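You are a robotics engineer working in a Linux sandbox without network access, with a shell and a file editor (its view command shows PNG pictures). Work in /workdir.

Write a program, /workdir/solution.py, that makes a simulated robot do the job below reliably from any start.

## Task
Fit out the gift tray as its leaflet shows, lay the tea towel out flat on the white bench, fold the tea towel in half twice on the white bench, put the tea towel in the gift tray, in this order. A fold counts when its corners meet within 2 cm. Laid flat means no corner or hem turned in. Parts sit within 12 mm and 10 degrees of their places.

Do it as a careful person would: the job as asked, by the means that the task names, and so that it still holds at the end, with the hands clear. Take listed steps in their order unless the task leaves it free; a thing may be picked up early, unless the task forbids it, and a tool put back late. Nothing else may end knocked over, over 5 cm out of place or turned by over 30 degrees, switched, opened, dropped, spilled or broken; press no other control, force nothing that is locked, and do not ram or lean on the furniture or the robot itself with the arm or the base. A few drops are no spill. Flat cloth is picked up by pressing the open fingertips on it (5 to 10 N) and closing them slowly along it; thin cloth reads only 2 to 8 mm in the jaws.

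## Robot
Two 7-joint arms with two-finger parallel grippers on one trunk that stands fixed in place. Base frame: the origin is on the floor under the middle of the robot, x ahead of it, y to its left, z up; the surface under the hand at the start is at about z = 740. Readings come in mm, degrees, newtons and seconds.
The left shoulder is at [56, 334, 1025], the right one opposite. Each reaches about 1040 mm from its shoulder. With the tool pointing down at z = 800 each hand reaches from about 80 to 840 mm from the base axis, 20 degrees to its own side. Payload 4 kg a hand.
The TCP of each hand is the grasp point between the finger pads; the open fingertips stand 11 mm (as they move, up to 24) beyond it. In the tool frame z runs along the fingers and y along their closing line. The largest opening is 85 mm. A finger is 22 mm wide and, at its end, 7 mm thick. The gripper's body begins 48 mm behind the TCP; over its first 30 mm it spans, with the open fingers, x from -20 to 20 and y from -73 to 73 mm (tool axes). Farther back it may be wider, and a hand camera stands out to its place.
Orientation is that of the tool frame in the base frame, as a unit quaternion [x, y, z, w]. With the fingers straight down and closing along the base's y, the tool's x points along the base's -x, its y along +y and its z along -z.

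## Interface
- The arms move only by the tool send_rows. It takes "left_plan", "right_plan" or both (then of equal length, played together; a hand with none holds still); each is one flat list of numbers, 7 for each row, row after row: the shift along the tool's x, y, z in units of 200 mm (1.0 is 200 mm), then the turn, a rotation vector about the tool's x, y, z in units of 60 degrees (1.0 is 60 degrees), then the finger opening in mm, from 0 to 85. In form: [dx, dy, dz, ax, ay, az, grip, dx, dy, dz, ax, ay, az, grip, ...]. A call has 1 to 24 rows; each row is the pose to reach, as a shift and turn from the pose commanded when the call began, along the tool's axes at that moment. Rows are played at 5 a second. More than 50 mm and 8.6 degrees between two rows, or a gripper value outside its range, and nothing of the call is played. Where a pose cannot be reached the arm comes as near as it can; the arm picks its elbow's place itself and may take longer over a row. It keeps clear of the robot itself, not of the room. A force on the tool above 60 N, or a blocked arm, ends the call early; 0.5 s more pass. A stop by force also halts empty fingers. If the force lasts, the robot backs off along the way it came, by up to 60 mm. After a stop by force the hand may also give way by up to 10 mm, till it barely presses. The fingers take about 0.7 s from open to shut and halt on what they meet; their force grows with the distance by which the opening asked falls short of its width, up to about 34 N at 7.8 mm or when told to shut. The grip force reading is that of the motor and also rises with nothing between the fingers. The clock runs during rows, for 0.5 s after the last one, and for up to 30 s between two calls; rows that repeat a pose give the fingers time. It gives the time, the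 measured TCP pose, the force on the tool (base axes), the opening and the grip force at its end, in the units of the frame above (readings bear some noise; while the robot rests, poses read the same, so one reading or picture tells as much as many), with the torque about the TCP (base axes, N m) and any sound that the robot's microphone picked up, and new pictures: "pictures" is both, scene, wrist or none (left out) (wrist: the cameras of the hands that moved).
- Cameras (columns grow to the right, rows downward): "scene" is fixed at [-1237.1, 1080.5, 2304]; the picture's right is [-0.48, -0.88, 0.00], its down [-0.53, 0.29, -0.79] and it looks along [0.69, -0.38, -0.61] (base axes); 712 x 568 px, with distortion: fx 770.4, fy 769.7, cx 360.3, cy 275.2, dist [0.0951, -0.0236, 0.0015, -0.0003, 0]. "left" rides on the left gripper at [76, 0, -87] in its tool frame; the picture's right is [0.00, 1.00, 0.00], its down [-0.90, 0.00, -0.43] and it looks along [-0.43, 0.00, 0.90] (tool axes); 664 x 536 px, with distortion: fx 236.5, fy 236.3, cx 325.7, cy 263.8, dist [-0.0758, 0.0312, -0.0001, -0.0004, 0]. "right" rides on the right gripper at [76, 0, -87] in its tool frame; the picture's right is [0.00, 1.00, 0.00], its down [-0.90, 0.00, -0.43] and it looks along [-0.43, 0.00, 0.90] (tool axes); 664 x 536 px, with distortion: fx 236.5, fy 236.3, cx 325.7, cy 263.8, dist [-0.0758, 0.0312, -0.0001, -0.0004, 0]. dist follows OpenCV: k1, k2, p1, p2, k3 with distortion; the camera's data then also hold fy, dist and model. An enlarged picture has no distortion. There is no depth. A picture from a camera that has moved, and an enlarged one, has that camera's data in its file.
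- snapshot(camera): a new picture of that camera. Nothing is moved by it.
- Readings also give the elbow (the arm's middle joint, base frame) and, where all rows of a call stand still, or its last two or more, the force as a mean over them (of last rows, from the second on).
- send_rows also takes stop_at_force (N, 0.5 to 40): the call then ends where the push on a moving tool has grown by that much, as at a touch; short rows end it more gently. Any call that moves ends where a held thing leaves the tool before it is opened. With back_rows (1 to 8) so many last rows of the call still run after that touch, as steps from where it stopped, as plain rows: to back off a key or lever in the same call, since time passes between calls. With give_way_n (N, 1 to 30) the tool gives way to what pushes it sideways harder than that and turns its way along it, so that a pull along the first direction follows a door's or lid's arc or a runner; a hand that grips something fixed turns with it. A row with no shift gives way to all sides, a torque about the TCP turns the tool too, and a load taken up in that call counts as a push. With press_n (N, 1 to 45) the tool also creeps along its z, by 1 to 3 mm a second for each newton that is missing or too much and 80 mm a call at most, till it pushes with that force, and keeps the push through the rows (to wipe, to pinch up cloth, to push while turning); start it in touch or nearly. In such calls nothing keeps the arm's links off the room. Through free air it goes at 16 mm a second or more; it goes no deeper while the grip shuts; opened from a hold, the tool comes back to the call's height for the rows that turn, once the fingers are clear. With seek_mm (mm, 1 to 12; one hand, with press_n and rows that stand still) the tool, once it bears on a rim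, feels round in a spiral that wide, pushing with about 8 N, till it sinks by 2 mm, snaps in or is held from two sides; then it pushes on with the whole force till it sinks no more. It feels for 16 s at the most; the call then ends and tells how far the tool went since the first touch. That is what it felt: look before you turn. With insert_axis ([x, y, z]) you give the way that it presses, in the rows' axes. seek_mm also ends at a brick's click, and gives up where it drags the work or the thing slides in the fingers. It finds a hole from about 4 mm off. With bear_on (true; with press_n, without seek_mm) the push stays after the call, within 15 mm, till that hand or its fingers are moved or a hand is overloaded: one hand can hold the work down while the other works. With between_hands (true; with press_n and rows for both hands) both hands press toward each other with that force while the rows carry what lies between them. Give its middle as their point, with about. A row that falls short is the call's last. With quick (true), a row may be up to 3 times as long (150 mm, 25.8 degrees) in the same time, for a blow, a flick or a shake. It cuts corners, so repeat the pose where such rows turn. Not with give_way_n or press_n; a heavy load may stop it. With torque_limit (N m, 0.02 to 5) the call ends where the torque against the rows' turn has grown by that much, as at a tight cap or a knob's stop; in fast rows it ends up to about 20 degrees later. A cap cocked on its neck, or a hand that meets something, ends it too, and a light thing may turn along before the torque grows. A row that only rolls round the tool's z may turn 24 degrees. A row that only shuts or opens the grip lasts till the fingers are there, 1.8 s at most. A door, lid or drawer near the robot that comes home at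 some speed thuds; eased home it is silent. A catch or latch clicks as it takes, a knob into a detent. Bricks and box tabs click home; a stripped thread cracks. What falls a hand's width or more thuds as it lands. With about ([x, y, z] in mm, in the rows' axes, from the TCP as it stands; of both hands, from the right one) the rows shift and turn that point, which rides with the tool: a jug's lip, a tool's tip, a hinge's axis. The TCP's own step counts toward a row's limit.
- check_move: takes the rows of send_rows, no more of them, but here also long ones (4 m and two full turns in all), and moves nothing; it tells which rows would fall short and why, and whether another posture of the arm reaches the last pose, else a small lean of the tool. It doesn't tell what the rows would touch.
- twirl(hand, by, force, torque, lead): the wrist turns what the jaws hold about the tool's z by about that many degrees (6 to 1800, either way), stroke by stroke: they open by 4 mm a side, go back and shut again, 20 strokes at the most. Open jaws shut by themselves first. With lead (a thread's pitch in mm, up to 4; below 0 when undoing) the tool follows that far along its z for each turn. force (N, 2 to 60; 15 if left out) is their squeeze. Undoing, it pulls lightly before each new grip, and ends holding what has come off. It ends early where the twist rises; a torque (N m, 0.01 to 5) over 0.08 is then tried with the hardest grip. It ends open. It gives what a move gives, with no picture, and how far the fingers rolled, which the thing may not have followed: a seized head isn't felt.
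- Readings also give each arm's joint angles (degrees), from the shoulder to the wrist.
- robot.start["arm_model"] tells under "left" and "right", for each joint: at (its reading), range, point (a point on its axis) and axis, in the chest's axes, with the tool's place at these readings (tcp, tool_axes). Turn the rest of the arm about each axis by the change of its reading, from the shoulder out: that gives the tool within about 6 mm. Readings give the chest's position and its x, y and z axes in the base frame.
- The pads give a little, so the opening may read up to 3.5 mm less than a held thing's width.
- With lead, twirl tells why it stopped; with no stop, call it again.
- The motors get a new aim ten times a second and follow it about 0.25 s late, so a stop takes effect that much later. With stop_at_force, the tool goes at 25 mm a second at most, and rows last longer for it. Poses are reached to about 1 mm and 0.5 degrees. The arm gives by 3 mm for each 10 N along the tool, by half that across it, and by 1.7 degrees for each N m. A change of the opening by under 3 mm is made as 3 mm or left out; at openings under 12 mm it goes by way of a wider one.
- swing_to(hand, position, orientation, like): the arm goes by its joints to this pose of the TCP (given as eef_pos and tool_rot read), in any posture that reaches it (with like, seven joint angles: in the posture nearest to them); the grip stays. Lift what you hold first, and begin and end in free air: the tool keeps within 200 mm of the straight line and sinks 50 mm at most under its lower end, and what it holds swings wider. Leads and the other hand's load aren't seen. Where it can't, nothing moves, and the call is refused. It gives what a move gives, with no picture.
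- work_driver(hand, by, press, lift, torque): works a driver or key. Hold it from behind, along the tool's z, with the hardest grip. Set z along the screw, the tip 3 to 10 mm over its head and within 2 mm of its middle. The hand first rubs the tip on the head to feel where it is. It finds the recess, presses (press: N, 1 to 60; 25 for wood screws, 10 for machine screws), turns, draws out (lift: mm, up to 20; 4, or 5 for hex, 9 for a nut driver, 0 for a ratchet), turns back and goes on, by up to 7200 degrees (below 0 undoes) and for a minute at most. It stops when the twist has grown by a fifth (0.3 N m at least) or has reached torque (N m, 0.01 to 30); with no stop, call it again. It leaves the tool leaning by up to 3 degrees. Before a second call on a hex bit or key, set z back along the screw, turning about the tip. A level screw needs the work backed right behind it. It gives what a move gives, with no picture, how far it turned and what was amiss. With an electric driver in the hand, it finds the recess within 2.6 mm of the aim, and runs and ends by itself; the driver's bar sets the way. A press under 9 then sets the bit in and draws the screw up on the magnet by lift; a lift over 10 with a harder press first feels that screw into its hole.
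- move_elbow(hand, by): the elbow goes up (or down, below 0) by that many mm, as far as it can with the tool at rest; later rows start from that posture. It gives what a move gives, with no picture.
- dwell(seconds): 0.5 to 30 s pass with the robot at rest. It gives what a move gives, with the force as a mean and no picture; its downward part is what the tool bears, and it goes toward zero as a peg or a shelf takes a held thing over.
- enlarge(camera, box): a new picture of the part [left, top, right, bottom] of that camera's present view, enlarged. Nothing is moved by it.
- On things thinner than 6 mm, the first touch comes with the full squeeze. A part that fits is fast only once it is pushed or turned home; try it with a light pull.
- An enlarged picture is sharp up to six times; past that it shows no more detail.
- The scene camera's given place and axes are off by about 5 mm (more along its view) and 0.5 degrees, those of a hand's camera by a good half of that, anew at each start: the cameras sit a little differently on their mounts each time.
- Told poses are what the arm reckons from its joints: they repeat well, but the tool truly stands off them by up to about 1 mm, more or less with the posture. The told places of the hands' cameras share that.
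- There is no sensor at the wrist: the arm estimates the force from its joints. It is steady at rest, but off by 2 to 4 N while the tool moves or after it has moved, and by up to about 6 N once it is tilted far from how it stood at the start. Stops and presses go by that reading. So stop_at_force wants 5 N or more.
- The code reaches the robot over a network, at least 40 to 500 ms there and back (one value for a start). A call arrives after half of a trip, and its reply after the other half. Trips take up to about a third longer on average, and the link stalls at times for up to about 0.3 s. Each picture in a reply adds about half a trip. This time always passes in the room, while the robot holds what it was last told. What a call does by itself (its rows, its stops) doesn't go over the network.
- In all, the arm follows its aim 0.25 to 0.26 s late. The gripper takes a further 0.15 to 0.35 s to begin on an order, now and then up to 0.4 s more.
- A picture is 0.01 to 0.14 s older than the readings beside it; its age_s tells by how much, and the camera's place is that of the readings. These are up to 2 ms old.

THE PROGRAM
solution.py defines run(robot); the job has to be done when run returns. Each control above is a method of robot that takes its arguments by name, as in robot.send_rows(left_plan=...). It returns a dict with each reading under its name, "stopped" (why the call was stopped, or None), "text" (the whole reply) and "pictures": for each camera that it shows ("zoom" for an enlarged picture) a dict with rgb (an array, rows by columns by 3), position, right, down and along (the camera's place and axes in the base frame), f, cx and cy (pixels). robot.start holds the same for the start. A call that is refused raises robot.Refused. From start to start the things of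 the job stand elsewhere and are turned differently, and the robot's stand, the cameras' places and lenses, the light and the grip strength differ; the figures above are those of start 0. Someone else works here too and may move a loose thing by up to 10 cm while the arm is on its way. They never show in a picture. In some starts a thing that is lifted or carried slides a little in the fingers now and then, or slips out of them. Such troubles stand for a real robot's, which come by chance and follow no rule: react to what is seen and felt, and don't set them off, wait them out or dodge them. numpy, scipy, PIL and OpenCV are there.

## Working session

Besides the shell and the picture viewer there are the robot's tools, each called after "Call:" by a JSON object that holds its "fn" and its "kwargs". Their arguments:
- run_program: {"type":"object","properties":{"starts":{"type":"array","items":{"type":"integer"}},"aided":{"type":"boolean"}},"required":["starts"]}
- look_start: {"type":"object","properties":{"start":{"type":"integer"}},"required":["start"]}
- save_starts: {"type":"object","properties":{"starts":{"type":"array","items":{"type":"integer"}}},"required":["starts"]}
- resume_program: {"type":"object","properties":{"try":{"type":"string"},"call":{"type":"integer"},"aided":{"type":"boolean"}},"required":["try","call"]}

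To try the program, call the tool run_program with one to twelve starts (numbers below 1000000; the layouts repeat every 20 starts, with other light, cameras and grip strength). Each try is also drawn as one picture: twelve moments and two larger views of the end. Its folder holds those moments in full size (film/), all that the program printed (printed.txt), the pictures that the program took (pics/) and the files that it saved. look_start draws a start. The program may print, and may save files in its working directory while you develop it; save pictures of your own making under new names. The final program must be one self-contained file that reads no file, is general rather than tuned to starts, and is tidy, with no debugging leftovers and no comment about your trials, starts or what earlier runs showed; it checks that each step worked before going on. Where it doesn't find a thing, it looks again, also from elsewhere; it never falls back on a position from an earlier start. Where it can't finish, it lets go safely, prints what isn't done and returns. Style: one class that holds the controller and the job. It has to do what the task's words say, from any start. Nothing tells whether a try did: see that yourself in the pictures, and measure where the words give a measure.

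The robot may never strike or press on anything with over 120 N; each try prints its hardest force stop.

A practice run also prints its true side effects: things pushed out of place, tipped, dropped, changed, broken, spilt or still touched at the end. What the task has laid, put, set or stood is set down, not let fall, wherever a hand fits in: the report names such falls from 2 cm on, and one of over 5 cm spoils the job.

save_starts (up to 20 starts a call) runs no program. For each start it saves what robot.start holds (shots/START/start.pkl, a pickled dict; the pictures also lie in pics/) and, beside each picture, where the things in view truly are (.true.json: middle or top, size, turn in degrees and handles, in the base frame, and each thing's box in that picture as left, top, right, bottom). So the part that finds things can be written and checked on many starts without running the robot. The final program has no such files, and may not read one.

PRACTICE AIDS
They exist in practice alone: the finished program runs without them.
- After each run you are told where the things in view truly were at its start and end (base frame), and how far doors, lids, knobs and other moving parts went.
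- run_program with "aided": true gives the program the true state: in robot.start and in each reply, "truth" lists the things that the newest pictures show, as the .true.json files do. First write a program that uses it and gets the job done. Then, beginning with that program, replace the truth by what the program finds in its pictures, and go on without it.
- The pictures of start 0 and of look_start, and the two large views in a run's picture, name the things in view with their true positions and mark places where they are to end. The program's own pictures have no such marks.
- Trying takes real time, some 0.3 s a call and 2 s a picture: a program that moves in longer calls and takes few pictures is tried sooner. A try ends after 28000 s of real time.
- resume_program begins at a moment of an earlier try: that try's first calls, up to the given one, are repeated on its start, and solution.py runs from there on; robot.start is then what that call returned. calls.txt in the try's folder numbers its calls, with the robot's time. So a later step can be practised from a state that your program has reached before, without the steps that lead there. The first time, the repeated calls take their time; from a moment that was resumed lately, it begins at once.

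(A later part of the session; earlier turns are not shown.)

```bash
cd /workdir/dev; wc -l p/*.py dbg.py fbase.py g5.py; cat p/0head.py
```

```text
  516 p/0head.py
  128 p/1move.py
  243 p/2tray.py
  501 p/3towel.py
   78 dbg.py
   48 fbase.py
   90 g5.py
 1604 total
"""Fits out the gift tray, then spreads the tea towel, folds it twice and lays it in the tray.

Lengths are in mm and angles in degrees, in the robot's base frame.
"""
import re

import cv2
import numpy as np
from scipy import ndimage
from scipy.optimize import least_squares
from scipy.spatial import cKDTree
from scipy.spatial.transform import Rotation

UP = np.array([0.0, 0.0, 1.0])
HANDS = ('left', 'right')
SIDE, OTHER = {'left': 1, 'right': -1}, {'left': 'right', 'right': 'left'}
SHOULDER = {'left': np.array([60.0, 330.0, 1025.0]), 'right': np.array([60.0, -330.0, 1025.0])}
UPPER_ARM, FOREARM, HAND = 421.0, 314.0, 310.0
TIP = 23.5
CAMERA = np.array([76.0, 0.0, -87.0])
# Parts of a hand camera's view; the fingers hide what lies under row 290.
VIEW, WIDE, CLOSE, BROAD = (160, 0, 500, 290), (180, 0, 664, 290), (190, 20, 470, 290), (120, 0, 532, 290)
BELOW = (236, 180, 416, 330)

BENCH = 740.0
TRAY, TRAY_FLOOR, RIM, SLOT = 264.0, 744.0, 770.0, 70.0
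DIVIDER, PART_HEIGHT, BOX_WIDTH, PART_TOP = 263.0, 42.0, 50.0, 787.0
# The leaflet's boxes in its order: length, place along the narrow bay, and where the bay has room to lower it.
BOXES = {'pink': (110.0, 76.0, (55.0, 102.5)), 'blue': (75.0, -17.5, (-40.0, 102.5)), 'yellow': (65.0, -92.0, (-90.0, 104.0))}
BOX_ROW, BOX_GRIP = 104.5, 33.0
TOWEL, STRIPE = (313.0, 433.0), 18.0
# For each hand: where the towel hangs from it, the other hand's bearing and joints when it reaches for the towel,
# and how far aside that hand looks from, so as to have the bare wall behind the towel.
HANGING = {'left': ((550, 300), 55, (55, 30, 0, 130, 0, -70, 0), (145, 60)),
           'right': ((520, 200), -65, (-90, 62, -65, 113, -35, 58, 125), (55, -55))}
EYE, HIGHEST = 1005.0, 1525.0
FACING = {'left': 120.0, 'right': 270.0}
# Warmth and greenness against the white bench.
HUE = {'pink': (0.03, -0.11), 'blue': (-0.22, -0.02), 'yellow': (0.24, 0.075)}


class Stuck(Exception):
    """A step can't be finished."""


def vec(*parts):
    return np.hstack(parts).astype(float)


def unit(v):
    return np.asarray(v, float) / max(np.linalg.norm(v), 1e-9)


def heading(degrees):
    return vec(np.cos(np.radians(degrees)), np.sin(np.radians(degrees)))


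def bearing(v):
    return np.degrees(np.arctan2(v[1], v[0]))


def wrapped(angle, middle=0.0, period=360.0):
    return middle + (angle - middle + period / 2) % period - period / 2


def turned(vector):
    return Rotation.from_rotvec(vector, degrees=True).as_matrix()


def downward(yaw, lean=0.0, roll=0.0):
    """Tool axes for fingers pointing down; lean tips them about their closing line, roll along it."""
    return Rotation.from_euler('ZYX', [yaw, 180 - lean, roll], degrees=True).as_matrix()


def pose(tip, yaw, lean=0.0, roll=0.0):
    """Tool pose that puts the shut fingertips at tip."""
    axes = downward(yaw, lean, roll)
    return vec(tip) - TIP * axes[:, 2], axes


def camera_pose(place, z, yaw):
    return vec(place, z) - downward(yaw) @ CAMERA, downward(yaw)


def level(at, way, back=0.0):
    """Pose with the fingers level and the camera above them, that far short of at."""
    return at - back * vec(heading(way), 0), downward(180 + way, -90)


PARKED = {'left': pose((350, 680, 1050), 180), 'right': pose((420, -340, 1000), 180)}


def posture(hand, at, axes):
    """Where wrist and elbow are, from the shoulder, with the elbow as high as it goes."""
    wrist = at - HAND * axes[:, 2] - SHOULDER[hand]
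    line, span = unit(wrist), np.clip(np.linalg.norm(wrist), 200, 730)
    foot = (UPPER_ARM ** 2 - FOREARM ** 2 + span ** 2) / (2 * span)
    return wrist, foot * line + np.sqrt(UPPER_ARM ** 2 - foot ** 2) * unit(UP - line[2] * line)


def strain(hand, at, axes, reach=685):
    """How far a pose lies outside of what the arm reaches at ease with its elbow up; 0 inside."""
    wrist, elbow = posture(hand, at, axes)
    span, bend = np.linalg.norm(wrist), np.degrees(np.arccos(np.clip(unit(wrist - elbow) @ axes[:, 2], -1, 1)))
    cramp = max(0, 70 - elbow[:2] @ unit(wrist[:2])) / 3 + max(0, 175 - np.linalg.norm((wrist + SHOULDER[hand] - SHOULDER[OTHER[hand]])[:2]))
    return abs(span - np.clip(span, 285, reach)) + cramp + 2 * max(0, bend - 104)


def twist(hand, at, axes):
    """How far the wrist is turned from the middle of its range."""
    return wrapped(bearing((axes[0, 0] - axes[1, 1], axes[1, 0] + axes[0, 1])) - bearing(at - SHOULDER[hand]))


def turn_between(hand, start, goal):
    """The turn about the vertical, the way round that the wrist can go, and the tilt left over in the tool's axes."""
    yaw = np.subtract(*[bearing(at - SHOULDER[hand]) + twist(hand, at, axes) for at, axes, _ in (goal, start)])
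    yaw = wrapped(yaw) if abs(wrapped(yaw)) < 45 else yaw
    return yaw, Rotation.from_matrix(start[1].T @ turned(-yaw * UP) @ goal[1]).as_rotvec(degrees=True)


def eased(hand, at, axes, pivot=None, free=lambda at, axes: True):
    """The pose tilted about the fingertips or a pivot, to or from the shoulder, by as little as arm and room need."""
    pivot = at + TIP * axes[:, 2] if pivot is None else pivot
    hinge = vec(heading(bearing(at - SHOULDER[hand]) - 90), 0)
    tried = []
    for tilt in sorted(range(-50, 71), key=abs):
        tilted = pivot + turned(tilt * hinge) @ (at - pivot), turned(tilt * hinge) @ axes
        tried.append((strain(hand, *tilted) + 15 * (not free(*tilted)), tilted))
        if not tried[-1][0]:
            break
    return min(tried, key=lambda entry: entry[0])[1]


def reaching(hand, tip, yaw):
    return eased(hand, *pose(tip, yaw))


def hull(opening):
    """The hand's outermost points in the tool's frame: fingertips, knuckles, body and camera."""
    rings = ((0, 11, opening / 2 + 7, 21), (0, 14, opening / 2 + 24, -22), (0, 20, opening / 2 + 38, -48), (76, 22, 26, -72))
    return np.array([(middle + i * x, j * y, z) for middle, x, y, z in rings for i in (-1, 1) for j in (-1, 1)])


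def scooping(edge, opening):
    """Pose, rolled far over, that puts the outer edge of the lower fingertip at edge."""
    axes = downward(180, 0, 50)
    beyond = np.interp(opening, (0, 20, 40, 60), (TIP, 22.8, 21, 17.7))
    return edge - beyond * axes[:, 2] + np.sign(axes[2, 1]) * (opening / 2 + 7) * axes[:, 1], axes, opening


def lift(points, z):
    return np.concatenate([points, np.broadcast_to(z, points.shape[:-1])[..., None]], -1)


def raster(centre, half, step):
    """Places on a grid round centre, x along the rows and y along the columns."""
    lines = [c + np.arange(-h, h + 1e-6, step) for c, h in zip(centre, np.broadcast_to(half, 2))]
    return np.stack(np.meshgrid(*lines, indexing='ij'), -1)


def project(pic, points):
    rays = points - pic['position']
    depth = np.maximum(rays @ pic['along'], 1e-3)
    x, y = rays @ pic['right'] / depth, rays @ pic['down'] / depth
    if 'dist' in pic:
        k1, k2, p1, p2, k3 = pic['dist']
        r2 = np.minimum(x * x + y * y, 4.0)
        scale = 1 + k1 * r2 + k2 * r2 ** 2 + k3 * r2 ** 3
        x, y = x * scale + 2 * p1 * x * y + p2 * (r2 + 2 * x * x), y * scale + p1 * (r2 + 2 * y * y) + 2 * p2 * x * y
    return np.stack([pic['f'] * x + pic['cx'], pic.get('fy', pic['f']) * y + pic['cy']], -1)


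def sample(pic, places, z):
    """The picture's colours at a 2-D array of places; nan where they are out of view or behind the fingers."""
    uv = project(pic, lift(places, z)).astype(np.float32)
    rgb = cv2.remap(pic['rgb'].astype(np.float32), uv[..., 0], uv[..., 1], cv2.INTER_LINEAR)
    rows, columns = pic['rgb'].shape[:2]
    fingers = VIEW[3] if 'dist' in pic else rows - 1
    rgb[(uv < 0).any(-1) | (uv[..., 0] > columns - 1) | (uv[..., 1] > fingers)] = np.nan
    return rgb


def tints(pic, places, z, blur=0):
    """Warmth, greenness and lightness, as log ratios to the bench."""
    rgb = sample(pic, places, z)
    logs, clipped = np.log(rgb + 4) - pic['white'], rgb > 252
    least = np.where(clipped, logs, -np.inf).max(-1, keepdims=True)
    sound = np.where(clipped, -np.inf, logs).max(-1, keepdims=True)
    logs = np.where(clipped, np.maximum(logs, np.where(np.isfinite(sound), sound, least)), logs)
    tint = np.float32(logs @ np.array([[1, -0.5, 1 / 3], [0, 1, 1 / 3], [-1, -0.5, 1 / 3]]))
    return cv2.GaussianBlur(tint, (0, 0), blur) if blur else tint


def bench_colour(pic):
    """The logarithms of the commonest bright colour in a wide view."""
    rgb = cv2.GaussianBlur(sample(pic, raster(pic['position'][:2], 450, 4), BENCH), (0, 0), 0.8).reshape(-1, 3)
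    rgb = rgb[np.isfinite(rgb[:, 0])]
    level = np.percentile(rgb.mean(1), 70)
    logs = np.log(rgb[(rgb.mean(1) > 0.72 * level) & (rgb.max(1) <= max(250, np.percentile(rgb.max(1), 40)))] + 4)
    hues = logs - logs.mean(1, keepdims=True)
    white = np.median(hues, 0)
    for radius in (0.045, 0.03, 0.018, 0.018):
        away = np.linalg.norm(hues - white, axis=1)
        white = np.median(hues[away <= max(radius, away.min())], 0)
    return white + np.log(level + 4)


def likeness(tint, name, spread):
    hue = vec(HUE[name])
    depth = np.clip(tint[..., :2] @ hue / (hue @ hue), 1, 1.5)
    away = np.linalg.norm(tint[..., :2] - depth[..., None] * hue, axis=-1) / spread
    return np.nan_to_num(np.exp(-away ** 2) * (tint[..., 2] > -0.8))


def beige(tint):
    return np.nan_to_num(np.clip((tint[..., 0] - 0.035) / 0.06, 0, 1) * (tint[..., 1] > -0.03) * (tint[..., 2] > -0.9))


def purple(tint):
    return (tint[..., 1] < -0.16) & (tint[..., 0] < 0.0)


def green(tint):
    return (tint[..., 1] > 0.17) & (tint[..., 0] < 0.25) & (tint[..., 2] > -1.1)


def best_rectangle(score, places, size, angles, rim, gap):
    """The rectangle with the most score just inside its outline and the least outside: contrast, centre, angle."""
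    step = places[1, 0, 0] - places[0, 0, 0]
    around = raster((0, 0), step * np.ceil((np.hypot(*size) / 2 + rim + gap) / step), step)
    best = (-1.0, None, None)
    for angle in angles:
        out = np.maximum(np.abs(around @ heading(angle)) - size[0] / 2, np.abs(around @ heading(angle + 90)) - size[1] / 2)
        inner, outer = (out <= 0) & (out > -rim), (out > gap) & (out <= gap + rim)
        match = cv2.filter2D(np.float32(score), -1, np.float32(inner / inner.sum() - outer / outer.sum()),
                             borderType=cv2.BORDER_CONSTANT)
        index = np.unravel_index(np.argmax(match), match.shape)
        if match[index] > best[0]:
            best = (float(match[index]), places[index], float(angle))
    return best


def outline(pic, centre, angle, size, z, span, pieces, strength):
    """Rows of x, y and side: where the colour's slope is strongest across each piece of a rectangle's sides."""
    found = []
    across = np.arange(-span - 2, span + 2.01, 0.25)
    for side in range(4):
        out, along = heading(angle + 90 * side), heading(angle + 90 * side + 90)
        middle = centre + out * size[side % 2] / 2
        cuts = np.linspace(-1, 1, pieces + 1) * (size[1 - side % 2] / 2 - span - 2)
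        for a, b in zip(cuts, cuts[1:]):
            places = middle + np.linspace(a, b, 40)[:, None, None] * along + across[:, None] * out
            slope = ndimage.gaussian_filter1d(np.median(tints(pic, places, z), 0), 3, axis=0, order=1)[8:-8]
            if np.isfinite(slope).all() and strength(slope).max() > 1:
                found.append((*(middle + (a + b) / 2 * along + across[8 + np.argmax(strength(slope))] * out), side))
    return np.array(found).reshape(-1, 3)


def misfit(points, sides, angle, size):
    """How far points, given from a rectangle's centre, lie outside their sides."""
    sides = sides.astype(int)
    out = np.array([heading(angle + 90 * side) for side in range(4)])[sides]
    return (points * out).sum(1) - np.asarray(size)[sides % 2] / 2


def corrected(pic, fix):
    """The picture with its camera shifted and turned along its own axes."""
    frame = np.column_stack([pic['right'], pic['down'], pic['along']])
    right, down, along = (frame @ turned(fix[3:])).T
    return dict(pic, position=pic['position'] + frame @ fix[:3], right=right, down=down, along=along)


def fit_rim(pic, centre, angle, whole):
    """Fits the inner edge of the tray's rim, all of it or only round the wide bay: centre, angle, edge points."""
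    start = vec(centre, angle)
    for span in (16, 7, 3):
        points = outline(pic, centre, angle, (TRAY, TRAY), RIM, span, 6,
                         lambda slope: -slope[:, 0] * slope[:, 2].clip(0) / 4e-5)
        if not whole:
            points = points[(points[:, :2] - centre) @ heading(angle + 90) < SLOT - 15]

        def errors(x):
            return vec(misfit(points[:, :2] - x[:2], points[:, 2], x[2], (x[3], x[3])), (x[:3] - start) / 50,
                       (x[3] - TRAY) * (0.02 if whole else 2))
        fit = least_squares(errors, vec(centre, angle, TRAY), loss='cauchy')
        centre, angle = fit.x[:2], fit.x[2]
    return centre, angle, points[np.abs(fit.fun[:-4]) < 1.5]


def calibrate(pics, centre, angle):
    """The camera's error on its mount, from views of the tray's rim at several turns of the hand."""
    rays = []
    for pic in pics:
        centre, angle, points = fit_rim(pic, centre, angle, True)
        frame = np.column_stack([pic['right'], pic['down'], pic['along']])
        rays.append(((lift(points[:, :2], RIM) - pic['position']) @ frame, points[:, 2]))

    def errors(x):
        parts = [x[:3] / 6, x[3:6] / 0.6]
        for pic, (local, sides) in zip(pics, rays):
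            true = corrected(pic, x[:6])
            ways = local @ np.array([true['right'], true['down'], true['along']])
            hits = true['position'] + ways * (RIM - true['position'][2]) / ways[:, 2:]
            parts.append(misfit(hits[:, :2] - x[6:8], sides, x[8], (TRAY, TRAY)))
        return np.concatenate(parts)
    fit = least_squares(errors, vec(np.zeros(6), centre, angle), loss='soft_l1')
    return fit.x[:6], fit.x[6:8], fit.x[8], np.sum(np.abs(fit.fun[6:]) < 1)


def spot_box(pic, colour, places, z, allowed=True):
    tint = tints(pic, places, z, 0.6)
    reach = int(8 / (places[1, 0, 0] - places[0, 0, 0])) | 1
    score = ndimage.grey_closing(likeness(tint, colour, 0.085), reach) * allowed
    return best_rectangle(score, places, (BOXES[colour][0], BOX_WIDTH), range(0, 180, 6), 10, 2)


def face_plane(pics, centre, aside):
    """The plane in which places round centre look alike in two views, as its height and slopes, and how alike."""
    def details(plane, blur):
        images = [sample(pic, centre + aside, plane[0] + aside @ plane[1:] / 50)[..., 1] for pic in pics]
        fine = [np.nan_to_num(ndimage.gaussian_laplace(np.log(image + 4.0), blur)).ravel() * blur ** 2 for image in images]
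        return [detail / np.sqrt(detail @ detail + 2e-4 * detail.size) for detail in fine]
    plane = max((vec(z, 0, 0) for z in range(770, 842, 3)), key=lambda plane: np.dot(*details(plane, 4)))
    for blur in (5, 3, 1.7):
        plane += least_squares(lambda x: np.subtract(*details(plane + x - 1, blur)), np.ones(3), diff_step=0.3, max_nfev=12).x - 1
    return plane / (1, 50, 50), np.dot(*details(plane, 1.7))


def fit_box(pics, colour, centre, angle):
    """A box's upper face in two views: its middle, its axes, whether it is the printed lid and how plainly it shows."""
    size, flat = vec(BOXES[colour][0], BOX_WIDTH), (heading(angle), heading(angle + 90))
    plane, match = face_plane(pics, centre, raster((0, 0), 0.42 * size, 0.7) @ flat)
    printed = max(np.nanstd(tints(pic, centre + raster((0, 0), (18, 8), 0.7) @ flat, plane[0])[..., 2]) for pic in pics) > 0.15
    if not printed:
        plane, size = vec(np.clip(plane[0], 783, 800) if match > 0.6 else 791, 0, 0), size - (0, 5)
    normal = unit(vec(-plane[1:], 1))
    along = unit(np.cross(vec(flat[1], 0), normal))
    axes, local = np.column_stack([along, np.cross(normal, along), normal]), raster((0, 0), (85, 55), 1)
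    points = vec(centre, plane[0]) + local @ axes[:, :2].T
    scores = [ndimage.grey_closing(likeness(tints(pic, points[..., :2], points[..., 2], 0.6), colour, 0.085), 9) for pic in pics]
    contrast, shift, turn = best_rectangle(np.minimum(*scores), local, size, np.arange(-12, 13, 1.5), 6, 0)
    return vec(centre, plane[0]) + axes[:, :2] @ shift, axes @ turned(turn * UP), printed, contrast


def fit_divider(pic, centre, angle, z=PART_TOP):
    """Fits the divider, seen from above with its top at that height: centre, angle, length and width."""
    along, across = heading(angle), heading(angle + 90)
    s, t = np.arange(-175, 175, 0.5), np.arange(-40, 40.1, 0.25)
    card = purple(tints(pic, centre + s[:, None, None] * along + t[:, None] * across, z))
    labels, count = ndimage.label(ndimage.binary_closing(card, np.ones((9, 1))))
    if not count:
        return centre, angle, 0.0, 0.0
    blob = labels == 1 + np.argmax([rows.stop - rows.start for rows, _ in ndimage.find_objects(labels)])
    width = np.median(blob.sum(1)[blob.any(1)]) / 4
    rows = np.flatnonzero(blob.sum(1) / 4 > (width > 20) * width / 2)
    middles = blob[rows] @ t / blob[rows].sum(1)
    offset, slope = least_squares(lambda x: x[0] + x[1] * s[rows] - middles, (0, 0), loss='cauchy', f_scale=0.5).x
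    middle = (s[rows[0]] + s[rows[-1]]) / 2
    return centre + middle * along + (offset + slope * middle) * across, angle + np.degrees(slope), np.ptp(s[rows]), width


def straight_edge(slope):
    """Strength of every straight line across the columns, by its slant and its row in the middle column."""
    slants = np.arange(-0.4, 0.401, 0.01)
    rows, columns = np.indices(slope.shape)
    return slants, np.array([ndimage.map_coordinates(slope, (rows + slant * (columns - columns.mean()), columns), order=1).mean(1)
                             for slant in slants])


def towel_in(pic, places, allowed, z=BENCH + 3):
    """The places that the towel covers, the pieces of its stripes, longest first, and the middles of its butterflies."""
    tint = tints(pic, places, z, 0.8)
    cream, dyed = tint[..., 0] + 0.7 * tint[..., 1], purple(tint) | green(tint)
    # Highlights lose their colour, the bench's cast included.
    peak = np.nan_to_num(np.exp(pic['white'].max() + tint[..., 2] + tint[..., 0] / 2))
    least = 0.04 + np.clip((peak - 215) / 35, 0, 1) * (min(0, np.percentile(cream[peak > np.percentile(peak, 94)], 25)) - 0.012)
    cloth = ((cream > least) & (cream < 0.25) & (tint[..., 2] > -0.8) | dyed) & allowed
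    cloth = ndimage.binary_opening(ndimage.binary_fill_holes(ndimage.binary_closing(cloth, iterations=3)), np.ones((4, 4)))
    labels, count = ndimage.label(cloth)
    printed = np.bincount(labels[dyed], minlength=count + 1)[1:]
    if printed.max(initial=0) < 100:
        return np.empty((0, 2)), [], []
    cloth = labels == 1 + np.argmax(np.bincount(labels.ravel())[1:] * (printed >= 100))
    stripes = purple(tint) & cloth
    leaves = ndimage.distance_transform_edt(stripes) > 5
    labels, count = ndimage.label(ndimage.binary_dilation(stripes & ~ndimage.binary_dilation(leaves, iterations=6), iterations=3))
    pieces = [places[(labels == k + 1) & stripes] for k in range(count)]
    labels, _ = ndimage.label(dyed & cloth)
    marks = [places[labels == k].mean(0) for k in np.unique(labels[ndimage.distance_transform_edt(labels) > 5])]
    return places[cloth], sorted(pieces, key=extent, reverse=True), marks


def hanging_tip(pic, place, way, leftmost):
    """Where the hanging towel's lowest point shows on the upright plane through place; None if it hangs too high."""
    aside, z = np.moveaxis(raster((leftmost / 2 - 70, EYE + 38), (leftmost / 2 + 70, 34), 1), -1, 0)
    places = place + aside[..., None] * heading(way + 90)
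    tint = tints(pic, places, z, 1.2)
    cream = tint[..., 0] + 0.7 * tint[..., 1]
    labels, _ = ndimage.label(ndimage.binary_opening((cream > np.nanpercentile(cream, 30) + 0.07) | purple(tint) | green(tint), np.ones((2, 2))))
    cloth = np.isin(labels, labels[labels[:, -1] > 0, -1])
    if cloth.sum() < 60:
        return None
    lowest = z[cloth].min()
    lobes, _ = ndimage.label(cloth & (z < lowest + 10))
    return vec(places[lobes == lobes[cloth & (z == lowest)][0]].mean(0), lowest)


def crossing(eyes, points):
    """Where the lines of sight from the eyes through the points meet."""
    across = [np.eye(3) - np.outer(*[unit(point - eye)] * 2) for eye, point in zip(eyes, points)]
    return np.linalg.solve(sum(across), sum(matrix @ eye for matrix, eye in zip(across, eyes)))


def ends(points):
    """The two points that lie farthest apart, the one with the greater y first."""
    hull = cv2.convexHull(np.float32(points))[:, 0]
    pair = np.unravel_index(np.argmax(np.linalg.norm(hull[:, None] - hull, axis=-1)), (len(hull), len(hull)))
    return sorted(hull[list(pair)].astype(float), key=lambda point: -point[1])


def extent(points):
    return np.linalg.norm(np.subtract(*ends(points)))


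def near(points, place, radius):
    return points[np.linalg.norm(points - place, axis=1) < radius]


def stripe_corner(cloth, stripe, end, body=None):
    """The corner at a stripe's end, with the bearings from it along the stripe and across the towel."""
    centre = near(stripe, end, 45).mean(0)
    along = bearing(centre - near(stripe, end, 14).mean(0))
    body = near(cloth, centre, 70).mean(0) - centre if body is None else body
    across = along + 90 * np.sign(heading(along + 90) @ body + 1e-6)
    return centre + (end - centre) @ heading(along) * heading(along) - STRIPE * heading(across), along, across


def hem_corners(cloth, stripe):
    """The corners at both ends of a stripe that runs from left to right, and whether the towel lies beyond it."""
    left, right = ends(stripe)
    out = heading(bearing(left - right) - 90)
    aside = (near(cloth, (left + right) / 2, 150) - left) @ out
    beyond = np.sum(aside > 30) > np.sum(aside < -30)
    return {hand: stripe_corner(cloth, stripe, end, out if beyond else -out) for hand, end in zip(HANDS, (left, right))}, beyond


def outermost(cloth, stripes, way):
    """The corner that sticks out farthest at that bearing, with the bearings of its hems."""
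    point = cloth[np.argmax(cloth @ heading(way))]
    for stripe in stripes:
        for end in ends(stripe):
            if extent(stripe) > 30 and np.linalg.norm(end - point) < 32:
                corner = stripe_corner(cloth, stripe, end)
                if np.linalg.norm(corner[0] - point) < 16:
                    return corner
    inward = bearing(near(cloth, point, 55).mean(0) - point)
    return point, inward - 45, inward + 45


def tips(cloth, stripes):
    """The corners of the towel's outline, the sharpest first."""
    return sorted((outermost(cloth, stripes, way) for way in range(0, 360, 20)), key=lambda corner: len(near(cloth, corner[0], 60)))


def corner_gap(cloth, stripe):
    """How far the cloth falls short of a corner of that long hem."""
    return max(np.linalg.norm(cloth - point, axis=1).min() for point, _, _ in hem_corners(cloth, stripe)[0].values())


def flaw(cloth, stripe):
    """By how much a long hem falls short, in its length or at a corner, of lying out straight."""
    return max(TOWEL[1] - extent(stripe) - 4, corner_gap(cloth, stripe))


def narrowing(hems):
    """By how much the stripes' left and right ends lie closer together than on a flat towel."""
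    return TOWEL[0] - 2 * STRIPE - np.linalg.norm(np.subtract(*map(ends, hems)), axis=1)


def lies_square(hems):
    """Whether the two stripes lie along the bench, the one squarely behind the other."""
    (a, b), (c, d) = map(ends, hems)
    return narrowing(hems).max() < 35 and abs(np.linalg.norm(a - d) - np.linalg.norm(b - c)) < 30 and abs(bearing(a - b) - 90) < 10


def followed(points, marks, moved):
    """Where points of the towel's left half are now, going by the six butterflies nearest to its left hem."""
    if min(len(marks), len(moved)) >= 6:
        old, new = (np.array(sorted(group, key=lambda mark: -mark[1])[:6]) @ (1, 1j) for group in (marks, moved))
        new = new[np.abs((old - old.mean())[:, None] - (new - new.mean())).argmin(1)]
        turn = np.exp(1j * np.angle(np.vdot(old - old.mean(), new - new.mean())))
        if np.abs(turn * (old - old.mean()) - new + new.mean()).max() < 12:
            now = turn * (points @ (1, 1j) - old.mean()) + new.mean()
            return np.stack([now.real, now.imag], -1)
    raise Stuck("the tea towel's upper half doesn't lie flat")


def oblong(cloth):
    """The least rectangle round the cloth: middle, size along x and y, turn, and the widest gap at its corners."""
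    turn = wrapped(cv2.minAreaRect(np.float32(cloth))[2], 0, 90)
    axes = np.array([heading(turn), heading(turn + 90)])
    local = cloth @ axes.T
    low, high = np.percentile(local, (0.3, 99.7), axis=0)
    gap = max(np.linalg.norm(local - (x, y), axis=1).min() for x in (low[0], high[0]) for y in (low[1], high[1]))
    return (low + high) / 2 @ axes, high - low, turn, gap


def quarter(cloth, stripe):
    """Of the twice folded towel, by the top layer's stripe: how far lower layers jut out past the top one's long hem
    and past its short hem, and how wide and long the top one is."""
    end = max(ends(stripe), key=lambda point: point[0])
    middle = near(stripe, end, 30).mean(0)
    way = bearing(near(stripe, end, 20).mean(0) - near(stripe, end, 90).mean(0))
    along, across = (cloth - end) @ heading(way), (cloth - middle) @ heading(way + 90)
    band, column = across[(along > -45) & (along < -8)], along[(across > -30) & (across < 8)]
    return vec(np.percentile(band, 99.5) - STRIPE, np.percentile(column, 99.7), STRIPE - np.percentile(band, 0.5), -np.percentile(column, 0.3))
```

```bash
cd /workdir/dev; cat p/1move.py
```

```text
class GiftJob:
    """Controls the two arms and does the job."""

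    def __init__(self, robot):
        self.robot = robot
        self.at, self.axes, self.white, self.yaw = {}, {}, {}, {}
        self.read(robot.start)
        self.grip = {hand: min(85.0, self.width(hand)) for hand in HANDS}
        self.fix = {hand: np.zeros(6) for hand in HANDS}
        self.tray, self.skew, self.room_made = None, 0.0, False
        self.edge = self.side = self.board = self.foot = self.span = self.stance = None

    # Moving

    def read(self, reply):
        self.reply = reply
        for hand in HANDS:
            self.at[hand] = vec(reply[hand + '_eef_pos'])
            self.axes[hand] = Rotation.from_quat(reply[hand + '_tool_rot']).as_matrix()
        return reply

    def tip(self, hand):
        return self.at[hand] + TIP * self.axes[hand][:, 2]

    def width(self, hand):
        return self.reply[hand + '_grip_width']

    def holding(self, hand):
        return self.grip[hand] in (0, BOX_GRIP) and self.width(hand) > self.grip[hand] + 0.8

    def shifted(self, hand, shift, grip=None):
        return self.at[hand] + shift, self.axes[hand], self.grip[hand] if grip is None else grip

    def play(self, paths, **options):
        """Sends rows of (position, axes, opening) for each hand; tells whether all of them were played."""
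        count = max(len(path) for path in paths.values())
        paths = {hand: list(path) + [path[-1]] * (count - len(path)) for hand, path in paths.items()}
        first = 0
        while first < count:
            plans, last, held = {}, min(first + 24, count), list(filter(self.holding, paths))
            for hand, path in paths.items():
                rows, back = [], self.axes[hand].T
                for at, axes, grip in path[first:last]:
                    turn = Rotation.from_matrix(back @ axes).as_rotvec(degrees=True)
                    rows += [*(back @ (at - self.at[hand]) / 200), *(turn / 60), grip]
                    self.grip[hand] = grip
                plans[hand + '_plan'] = [float(value) for value in rows]
            stopped = self.read(self.robot.send_rows(pictures='none', **plans, **options))['stopped']
            if stopped:
                # Cloth that settles between the fingers ends a call too, though it is still held.
                if 'left the tool' not in stopped or not all(map(self.holding, held)):
                    return False
                row = re.search(r'row (\d+)', stopped)
                first = first + int(row[1]) - 1 if row else last
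                continue
            if 'press_n' not in options and any(np.linalg.norm(self.at[hand] - path[last - 1][0]) > 12 for hand, path in paths.items()):
                return False
            first = last
        return True

    def move(self, ways, step=42.0, rest=0, **options):
        """Moves the hands together along straight lines through their (position, axes[, opening]) waypoints."""
        highest = SHOULDER['right'][2] + posture('right', self.at['right'], self.axes['right'])[1][2]
        if 'right' in ways and self.axes['right'][2, 2] < -0.7 and self.reply['right_elbow'][2] < highest - 45:
            self.read(self.robot.move_elbow(hand='right', by=float(highest - self.reply['right_elbow'][2])))
        paths = {hand: [] for hand in ways}
        now = {hand: self.shifted(hand, 0) for hand in ways}
        for k in range(max(len(way) for way in ways.values())):
            goal = {hand: (*way[min(k, len(way) - 1)], now[hand][2])[:3] for hand, way in ways.items()}
            turns = {hand: turn_between(hand, now[hand], goal[hand]) for hand in ways}
            count = 1 + int(max(max(np.linalg.norm(goal[hand][0] - now[hand][0]) / step,
                                    (abs(yaw) + np.linalg.norm(tilt)) / 7.5) for hand, (yaw, tilt) in turns.items()))
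            for hand, (yaw, tilt) in turns.items():
                at, axes, _ = now[hand]
                paths[hand] += [(at + s * (goal[hand][0] - at), turned(s * yaw * UP) @ axes @ turned(s * tilt), goal[hand][2])
                                for s in np.linspace(0, 1, count + 1)[1:]]
            now = goal
        return self.play({hand: path + path[-1:] * rest for hand, path in paths.items()}, **options)

    def go(self, hand, *waypoints, **options):
        return self.move({hand: waypoints}, **options)

    def swing(self, hand, at, axes, like=None):
        """Goes to a pose by the joints, into the posture like that or else the one with the elbow up."""
        if like is None:
            like = vec(SIDE[hand] * -bearing(at - SHOULDER[hand]), 20, 0, 90, 0, 70, SIDE[hand] * -twist(hand, at, axes))
            like += vec(-25, 5, -40, 10, 15, 0, -15) * (hand == 'left')
        try:
            self.read(self.robot.swing_to(hand=hand, position=at.tolist(), like=vec(like).tolist(),
                                          orientation=Rotation.from_matrix(axes).as_quat().tolist()))
        except self.robot.Refused:
            return self.go(hand, (at, axes))
        return np.linalg.norm(self.at[hand] - at) < 8

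    def travel(self, hand, at, axes, rise):
        """Rises and goes with open fingers to a pose in free air; puts right an arm that has got into a twist."""
        way = [self.shifted(hand, UP * max(0, rise - self.tip(hand)[2]))]
        if self.reply[hand + '_joint angles'][5] < 0 and self.axes[hand][2, 2] < -0.7:
            self.go(hand, way.pop(), (PARKED[hand][0], self.axes[hand], 85))
            self.swing(hand, *PARKED[hand])
        arrived = self.go(hand, *way, (at, axes, 85), rest=1)
        joints = self.reply[hand + '_joint angles']
        if at[2] > 900 and not (arrived and abs(joints[0]) < 110 and joints[1] > 5 and -100 < joints[2] < 25 + 45 * (hand == 'right')):
            self.swing(hand, at, axes)

    def park(self, hand):
        if np.linalg.norm(self.at[hand] - PARKED[hand][0]) > 10:
            self.travel(hand, *PARKED[hand], 900)

    def let_go(self, hand, opening):
        back = -35 * self.axes[hand][:, 2]
        self.go(hand, *[self.shifted(hand, shift, opening) for shift in (0, 0, 0, back, back + 45 * UP)])

    # Looking

    def picture(self, hand, box=None):
        reply = self.robot.enlarge(camera=hand, box=list(box)) if box else self.robot.snapshot(camera=hand)
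        pic = corrected(reply['pictures']['zoom' if box else hand], self.fix[hand])
        if hand not in self.white:
            self.white[hand] = bench_colour(pic)
        return dict(pic, white=self.white[hand])

    def view(self, place, z, yaw=180, box=None, hand='left'):
        """Takes a picture with that hand's camera above place."""
        self.travel(hand, *eased(hand, *camera_pose(place, z, yaw), vec(place, BENCH)), min(z - 110, 890))
        return self.picture(hand, box)
```

```bash
cd /workdir/dev; cat p/2tray.py
```

```text
    # The tray and its parts

    def in_tray(self, x, y, z):
        return vec(self.tray + x * heading(self.skew) + y * heading(self.skew + 90), z)

    def survey(self):
        """Finds the tray, and with it the errors of the hands' cameras."""
        self.move({hand: [self.shifted(hand, vec(min(0, 430 - self.at[hand][0]), 0, max(0, 1080 - self.at[hand][2])))]
                   for hand in HANDS})
        self.swing('right', *PARKED['right'])
        self.swing('left', *camera_pose((480, 150), 1200, 180))
        self.search_tray()
        self.park('left')
        self.view(self.tray + (60, 0), 1130, hand='right')
        for hand in ('right', 'left'):
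            views = [self.view(self.tray - 35 * heading(yaw), 1075, yaw, VIEW, hand) for yaw in (270, 180, 90)]
            fix, centre, angle, count = calibrate(views, self.tray, self.skew)
            if count > 45:
                self.fix[hand], self.tray, self.skew = fix, centre, angle
            if hand == 'right':
                self.park(hand)

    def search_tray(self):
        for place in ((480, 60), (520, -120), (450, 300)):
            pic, places = self.view(place, 1200), raster((450, place[1] - 50), (300, 450), 4)
            contrast, centre, angle = best_rectangle(beige(tints(pic, places, RIM - 4, 0.6)), places,
                                                     (TRAY + 6, TRAY + 6), range(-40, 45, 5), 24, 2)
            if contrast > 0.5:
                self.tray, self.skew = centre, angle
                return
        raise Stuck("the gift tray wasn't found")

    def rim_seen(self, pic):
        """Measures the tray anew; tells whether it is in the picture."""
        centre, angle, points = fit_rim(pic, self.tray, self.skew, False)
        seen = np.bincount(points[:, 2].astype(int) % 2, minlength=2).min() > 2
        if seen:
            self.tray, self.skew = centre, angle
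        return seen

    def view_tray(self):
        for yaw in (180, 150, 210):
            pic = self.view(self.in_tray(30, 40, 0)[:2], 1075, yaw + self.skew, VIEW)
            if self.rim_seen(pic):
                return pic
            self.search_tray()
        raise Stuck("the gift tray's rim can't be measured")

    def overviews(self):
        """Wide pictures of the bench, the parts' side first, each with the places in it that a hand can get at."""
        for dx, dy in ((90, 680), (40, 250), (10, 560), (40, 800), (60, 0)):
            place = self.tray + (dx, dy)
            places = raster((self.tray[0] + 50, place[1]), (270, 390), 3)
            yield self.view(place, 1200), places, self.clear_of_leaflet(places)

    def clear_of_leaflet(self, places):
        x, y = np.moveaxis(places - self.tray, -1, 0)
        return (x < 90) | (y > 640) | (np.maximum(np.abs(x), np.abs(y)) < TRAY / 2 + 10)

    def carry(self, hand, z, x, y):
        """Lifts the hand's load to z and takes it over that place of the tray; tells whether it is still held."""
        here, goal = self.tip(hand), self.in_tray(x, y, z)
        way = [self.shifted(hand, UP * 25), self.shifted(hand, UP * (z - here[2]))] * int(here[2] < z)
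        if here[1] > goal[1] + 300:
            way.append(pose((max(goal[0], 420), here[1] - 100, z), 180 + self.skew))
            way.append(pose((max(goal[0], 420), goal[1] + 200, z), 180 + self.skew))
        return self.go(hand, *way, pose(goal, 180 + self.skew), rest=1) and self.holding(hand)

    def take(self, hand, top, axes, depth, opening, widths):
        """Grips the thing whose top has that middle; tells whether something within those widths is in the fingers."""
        grasp = top + (depth - TIP) * axes[:, 2]
        self.go(hand, (grasp - 45 * axes[:, 2], axes, opening), rest=2)
        if self.go(hand, (grasp, axes), step=15, rest=1, stop_at_force=12):
            self.play({hand: [self.shifted(hand, 0, BOX_GRIP * (widths[0] > BOX_GRIP))] * 3})
            if widths[0] < self.width(hand) < widths[1]:
                return True
        self.let_go(hand, opening)
        return False

    def find_divider(self):
        """The middle of the divider's top, its bearing, and whether it stands."""
        for pic, places, allowed in self.overviews():
            contrast, centre, angle = max((best_rectangle(purple(tints(pic, places, z, 0.6)) & allowed, places, size, range(-90, 90, 3), 10, 10)
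                                           for z, size in ((PART_TOP - 7, (255, 8)), (BENCH + 8, (255, 36)))), key=lambda fit: fit[0])
            z = PART_TOP
            for _ in range(3 * (contrast > 0.45)):
                pic = self.view(centre - 35 * heading(180 + angle), 1075, 180 + angle, VIEW)
                guess, (centre, angle, length, width) = centre, fit_divider(pic, centre, angle, z)
                if abs(length - DIVIDER) < 10 and np.linalg.norm(centre - guess) < 15 and (width < 20 or z < PART_TOP):
                    return vec(centre, z), wrapped(angle, 0, 180), width < 20
                if width > 20:
                    z = np.clip(pic['position'][2] - (pic['position'][2] - z) * DIVIDER / length, BENCH + 3, PART_TOP - 1)
        raise Stuck("the divider wasn't found")

    def raise_divider(self, top, angle):
        """Picks up the fallen divider by its edges and passes it to the right hand; tells whether that holds it."""
        aside = (top[:2] - self.tray) @ heading(self.skew + 90)
        off_wall = aside - np.sign(aside) * TRAY / 2
        if abs(off_wall) < 42:
            drag = (np.sign(off_wall) * 48 - off_wall) * heading(self.skew + 90)
            self.stroke({'left': (*pose(top, 180 + angle), 0)}, {'left': drag})
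            return False
        place = top[:2] - 45 * heading(angle)
        self.go('left', (*pose(vec(place, top[2] + 30), 180 + angle), 54), rest=2)
        self.go('left', pose(vec(place, top[2] + 2), 180 + angle), step=12, stop_at_force=12)
        self.play({'left': [self.shifted('left', 0, opening) for opening in [54] * 6 + [49, 44, BOX_GRIP, BOX_GRIP]]}, press_n=7)
        passed = False
        if self.holding('left') and self.carry('left', 880, -45, 135):
            self.go('left', pose(self.in_tray(-45, 135, 900), 180 + self.skew, 0, -45), rest=1)
            along, across, normal = self.axes['left'].T
            axes = np.column_stack([along, normal, -across])
            top = self.tip('left') - 4 * normal + 105 * along + PART_HEIGHT / 2 * across
            self.go('right', (top + 160 * across, axes))
            passed = self.holding('left') and self.take('right', top, axes, 17, 26, (0.8, 5.5))
        if self.holding('left') and not passed:
            self.park('right')
            self.set_aside(0)
        self.let_go('left', 56)
        self.park('left')
        return passed

    def divider_seated(self):
        slot = self.in_tray(0, SLOT, 0)[:2]
        centre, angle, length, width = fit_divider(self.view_tray(), slot, self.skew)
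        return length > 230 and width < 20 and abs((centre - slot) @ heading(self.skew + 90)) < 6 and abs(angle - self.skew) < 3

    def seat_divider(self, hand, offset):
        """Presses the divider, held that far from its middle, down lightly and jiggles it into its slots."""
        yaw = 180 + self.skew
        middle, k = self.in_tray(offset, SLOT, 800), np.arange(10)
        self.go(hand, pose(middle, yaw), rest=2)
        self.play({hand: [self.shifted(hand, 0)] * 6}, press_n=6)
        for size in (1, 1.7, 2.4, 3, 3, 4, 5, 6):
            if self.tip(hand)[2] < 775 or self.width(hand) < 1:
                break
            k += 10
            waves = size * np.sin(2 * np.pi * k[:, None] / (10, 6, 14))
            self.play({hand: [(vec(middle[:2] + wave[:2], self.at[hand][2]), downward(yaw + 0.3 * wave[2]), 0) for wave in waves]}, press_n=6)
        self.play({hand: [self.shifted(hand, 0)] * 4}, press_n=10)

    def fit_in_divider(self):
        for offset in (0, 45, -45, 20, 75, -75, 0, 45):
            top, angle, stands = self.find_divider()
            hand, offset = ('left', offset) if stands else ('right', 60)
            if (self.take(hand, top + vec(offset * heading(angle), 0), downward(180 + angle), 17, 13, (0.8, 5.5)) if stands
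                    else self.raise_divider(top, angle)):
                if self.carry(hand, 850, offset, SLOT):
                    self.rim_seen(self.picture(hand, WIDE))
                    self.seat_divider(hand, offset)
                self.let_go(hand, 16)
            self.park('right')
            if self.divider_seated():
                return
        raise Stuck("the divider isn't in its slots")

    def measure_box(self, colour, centre, angle):
        """Looks closely at a box from both sides: the middle and axes of its upper face, and whether that is its lid."""
        pics = []
        for aside in (35, -35):
            yaw, places = wrapped(angle, 180, 180), raster(centre, 130, 2)
            pics.append(self.view(centre + aside * heading(yaw + 90), 960, yaw, CLOSE))
            contrast, centre, angle = spot_box(pics[-1], colour, places, PART_TOP, self.clear_of_leaflet(places))
            if contrast < 0.25:
                return None
        *face, contrast = fit_box(pics, colour, centre, angle)
        return face if contrast > 0.3 and face[1][2, 2] > 0.7 else None

    def find_box(self, colour):
        for pic, places, allowed in self.overviews():
            contrast, centre, angle = spot_box(pic, colour, places, PART_TOP, allowed)
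            face = contrast > 0.22 and self.measure_box(colour, centre, angle)
            if face:
                return face
        raise Stuck(f"the {colour} box wasn't found")

    def box_seated(self, colour):
        """Looks whether the box is at its place, and feels with a light press whether it is all the way down."""
        pic = self.view_tray()
        goal = self.in_tray(BOXES[colour][1], BOX_ROW, PART_TOP)
        contrast, centre, angle = spot_box(pic, colour, raster(goal[:2], 90, 2), PART_TOP)
        if contrast < 0.2 or np.linalg.norm(centre - goal[:2]) > 10:
            return False
        self.go('left', (*pose(goal + 40 * UP, 180 + self.skew), 0), rest=2)
        self.go('left', pose(goal + UP, 180 + self.skew), step=12, stop_at_force=12)
        return self.tip('left')[2] < PART_TOP + 4

    def set_aside(self, roll):
        """Sets the left hand's load down in the tray's wide bay; rolled far enough, a box topples onto another face."""
        self.go('left', pose(self.in_tray(0, -68, 835), 180 + self.skew, 0, roll), rest=1)
        self.go('left', pose(self.in_tray(0, -68, TRAY_FLOOR), 180 + self.skew, 0, roll), step=12, stop_at_force=12)

    def lower_box(self, colour):
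        """Lowers the held box where the bay has most room for it and slides it to its place."""
        _, place, entry = BOXES[colour]
        yaw = 180 + self.skew
        for dx, dy in ((0, 0), (-4, -1), (4, -1), (0, -3), (-8, 0), (8, 0)):
            self.go('left', pose(self.in_tray(entry[0] + dx, entry[1] + dy, 828), yaw), rest=1)
            if not self.holding('left'):
                return
            if self.go('left', pose(self.in_tray(entry[0] + dx, entry[1] + dy, 788), yaw), step=12, stop_at_force=12):
                self.go('left', pose(self.in_tray(entry[0] + dx, BOX_ROW, 788), yaw), pose(self.in_tray(place, BOX_ROW, 788), yaw), step=10)
                return
            self.go('left', self.shifted('left', UP * (830 - self.tip('left')[2])))
        self.set_aside(0)

    def push_box(self, colour, middle):
        """Pushes a box that stands in the narrow bay along it to its place."""
        length, place, _ = BOXES[colour]
        off = (middle - self.in_tray(place, BOX_ROW, 0))[:2] @ heading(self.skew)
        end, yaw = place + np.sign(off) * (length / 2 + 11), 180 + self.skew
        start = self.in_tray(end + off + 8 * np.sign(off), BOX_ROW, RIM + 4)
        self.go('left', (*pose(start + 40 * UP, yaw), 0), rest=2)
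        if self.go('left', pose(start, yaw), step=12, stop_at_force=12):
            self.go('left', pose(self.in_tray(end, BOX_ROW, RIM + 4), yaw), step=8, stop_at_force=12)
        self.let_go('left', 0)

    def fit_in_box(self, colour):
        for _ in range(12):
            middle, face, printed = self.find_box(colour)
            yaw = wrapped(bearing(face[:, 0]), 180, 180)
            lean, roll = np.degrees(np.arcsin(face[:2, 2] @ np.transpose([-heading(yaw), heading(yaw + 90)])))
            axes = min((downward(yaw, share * lean, share * roll * (abs(roll) > 12)) for share in (1, 0.5, 0)),
                       key=lambda axes: strain('left', middle - 55 * axes[:, 2], axes, 700))
            in_bay = np.linalg.norm((middle - self.in_tray(0, BOX_ROW, 0))[:2] / (150, 30)) < 1
            depth = np.clip(middle[2] - PART_TOP - 1, 6, 13) if in_bay else 13
            if in_bay and printed and middle[2] < PART_TOP + 5:
                self.push_box(colour, middle)
            elif not self.take('left', middle, axes, depth, 62, (46 if printed else 38, 53)):
                continue
            elif not printed:
                if self.carry('left', 855, 0, -68):
                    self.set_aside(-58)
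                self.let_go('left', self.width('left') + 8)
                continue
            else:
                if self.carry('left', 850, *BOXES[colour][2]):
                    self.rim_seen(self.picture('left', WIDE))
                    self.lower_box(colour)
                self.let_go('left', 56)
            if self.box_seated(colour):
                return
        raise Stuck(f"the {colour} box isn't at its place")
```

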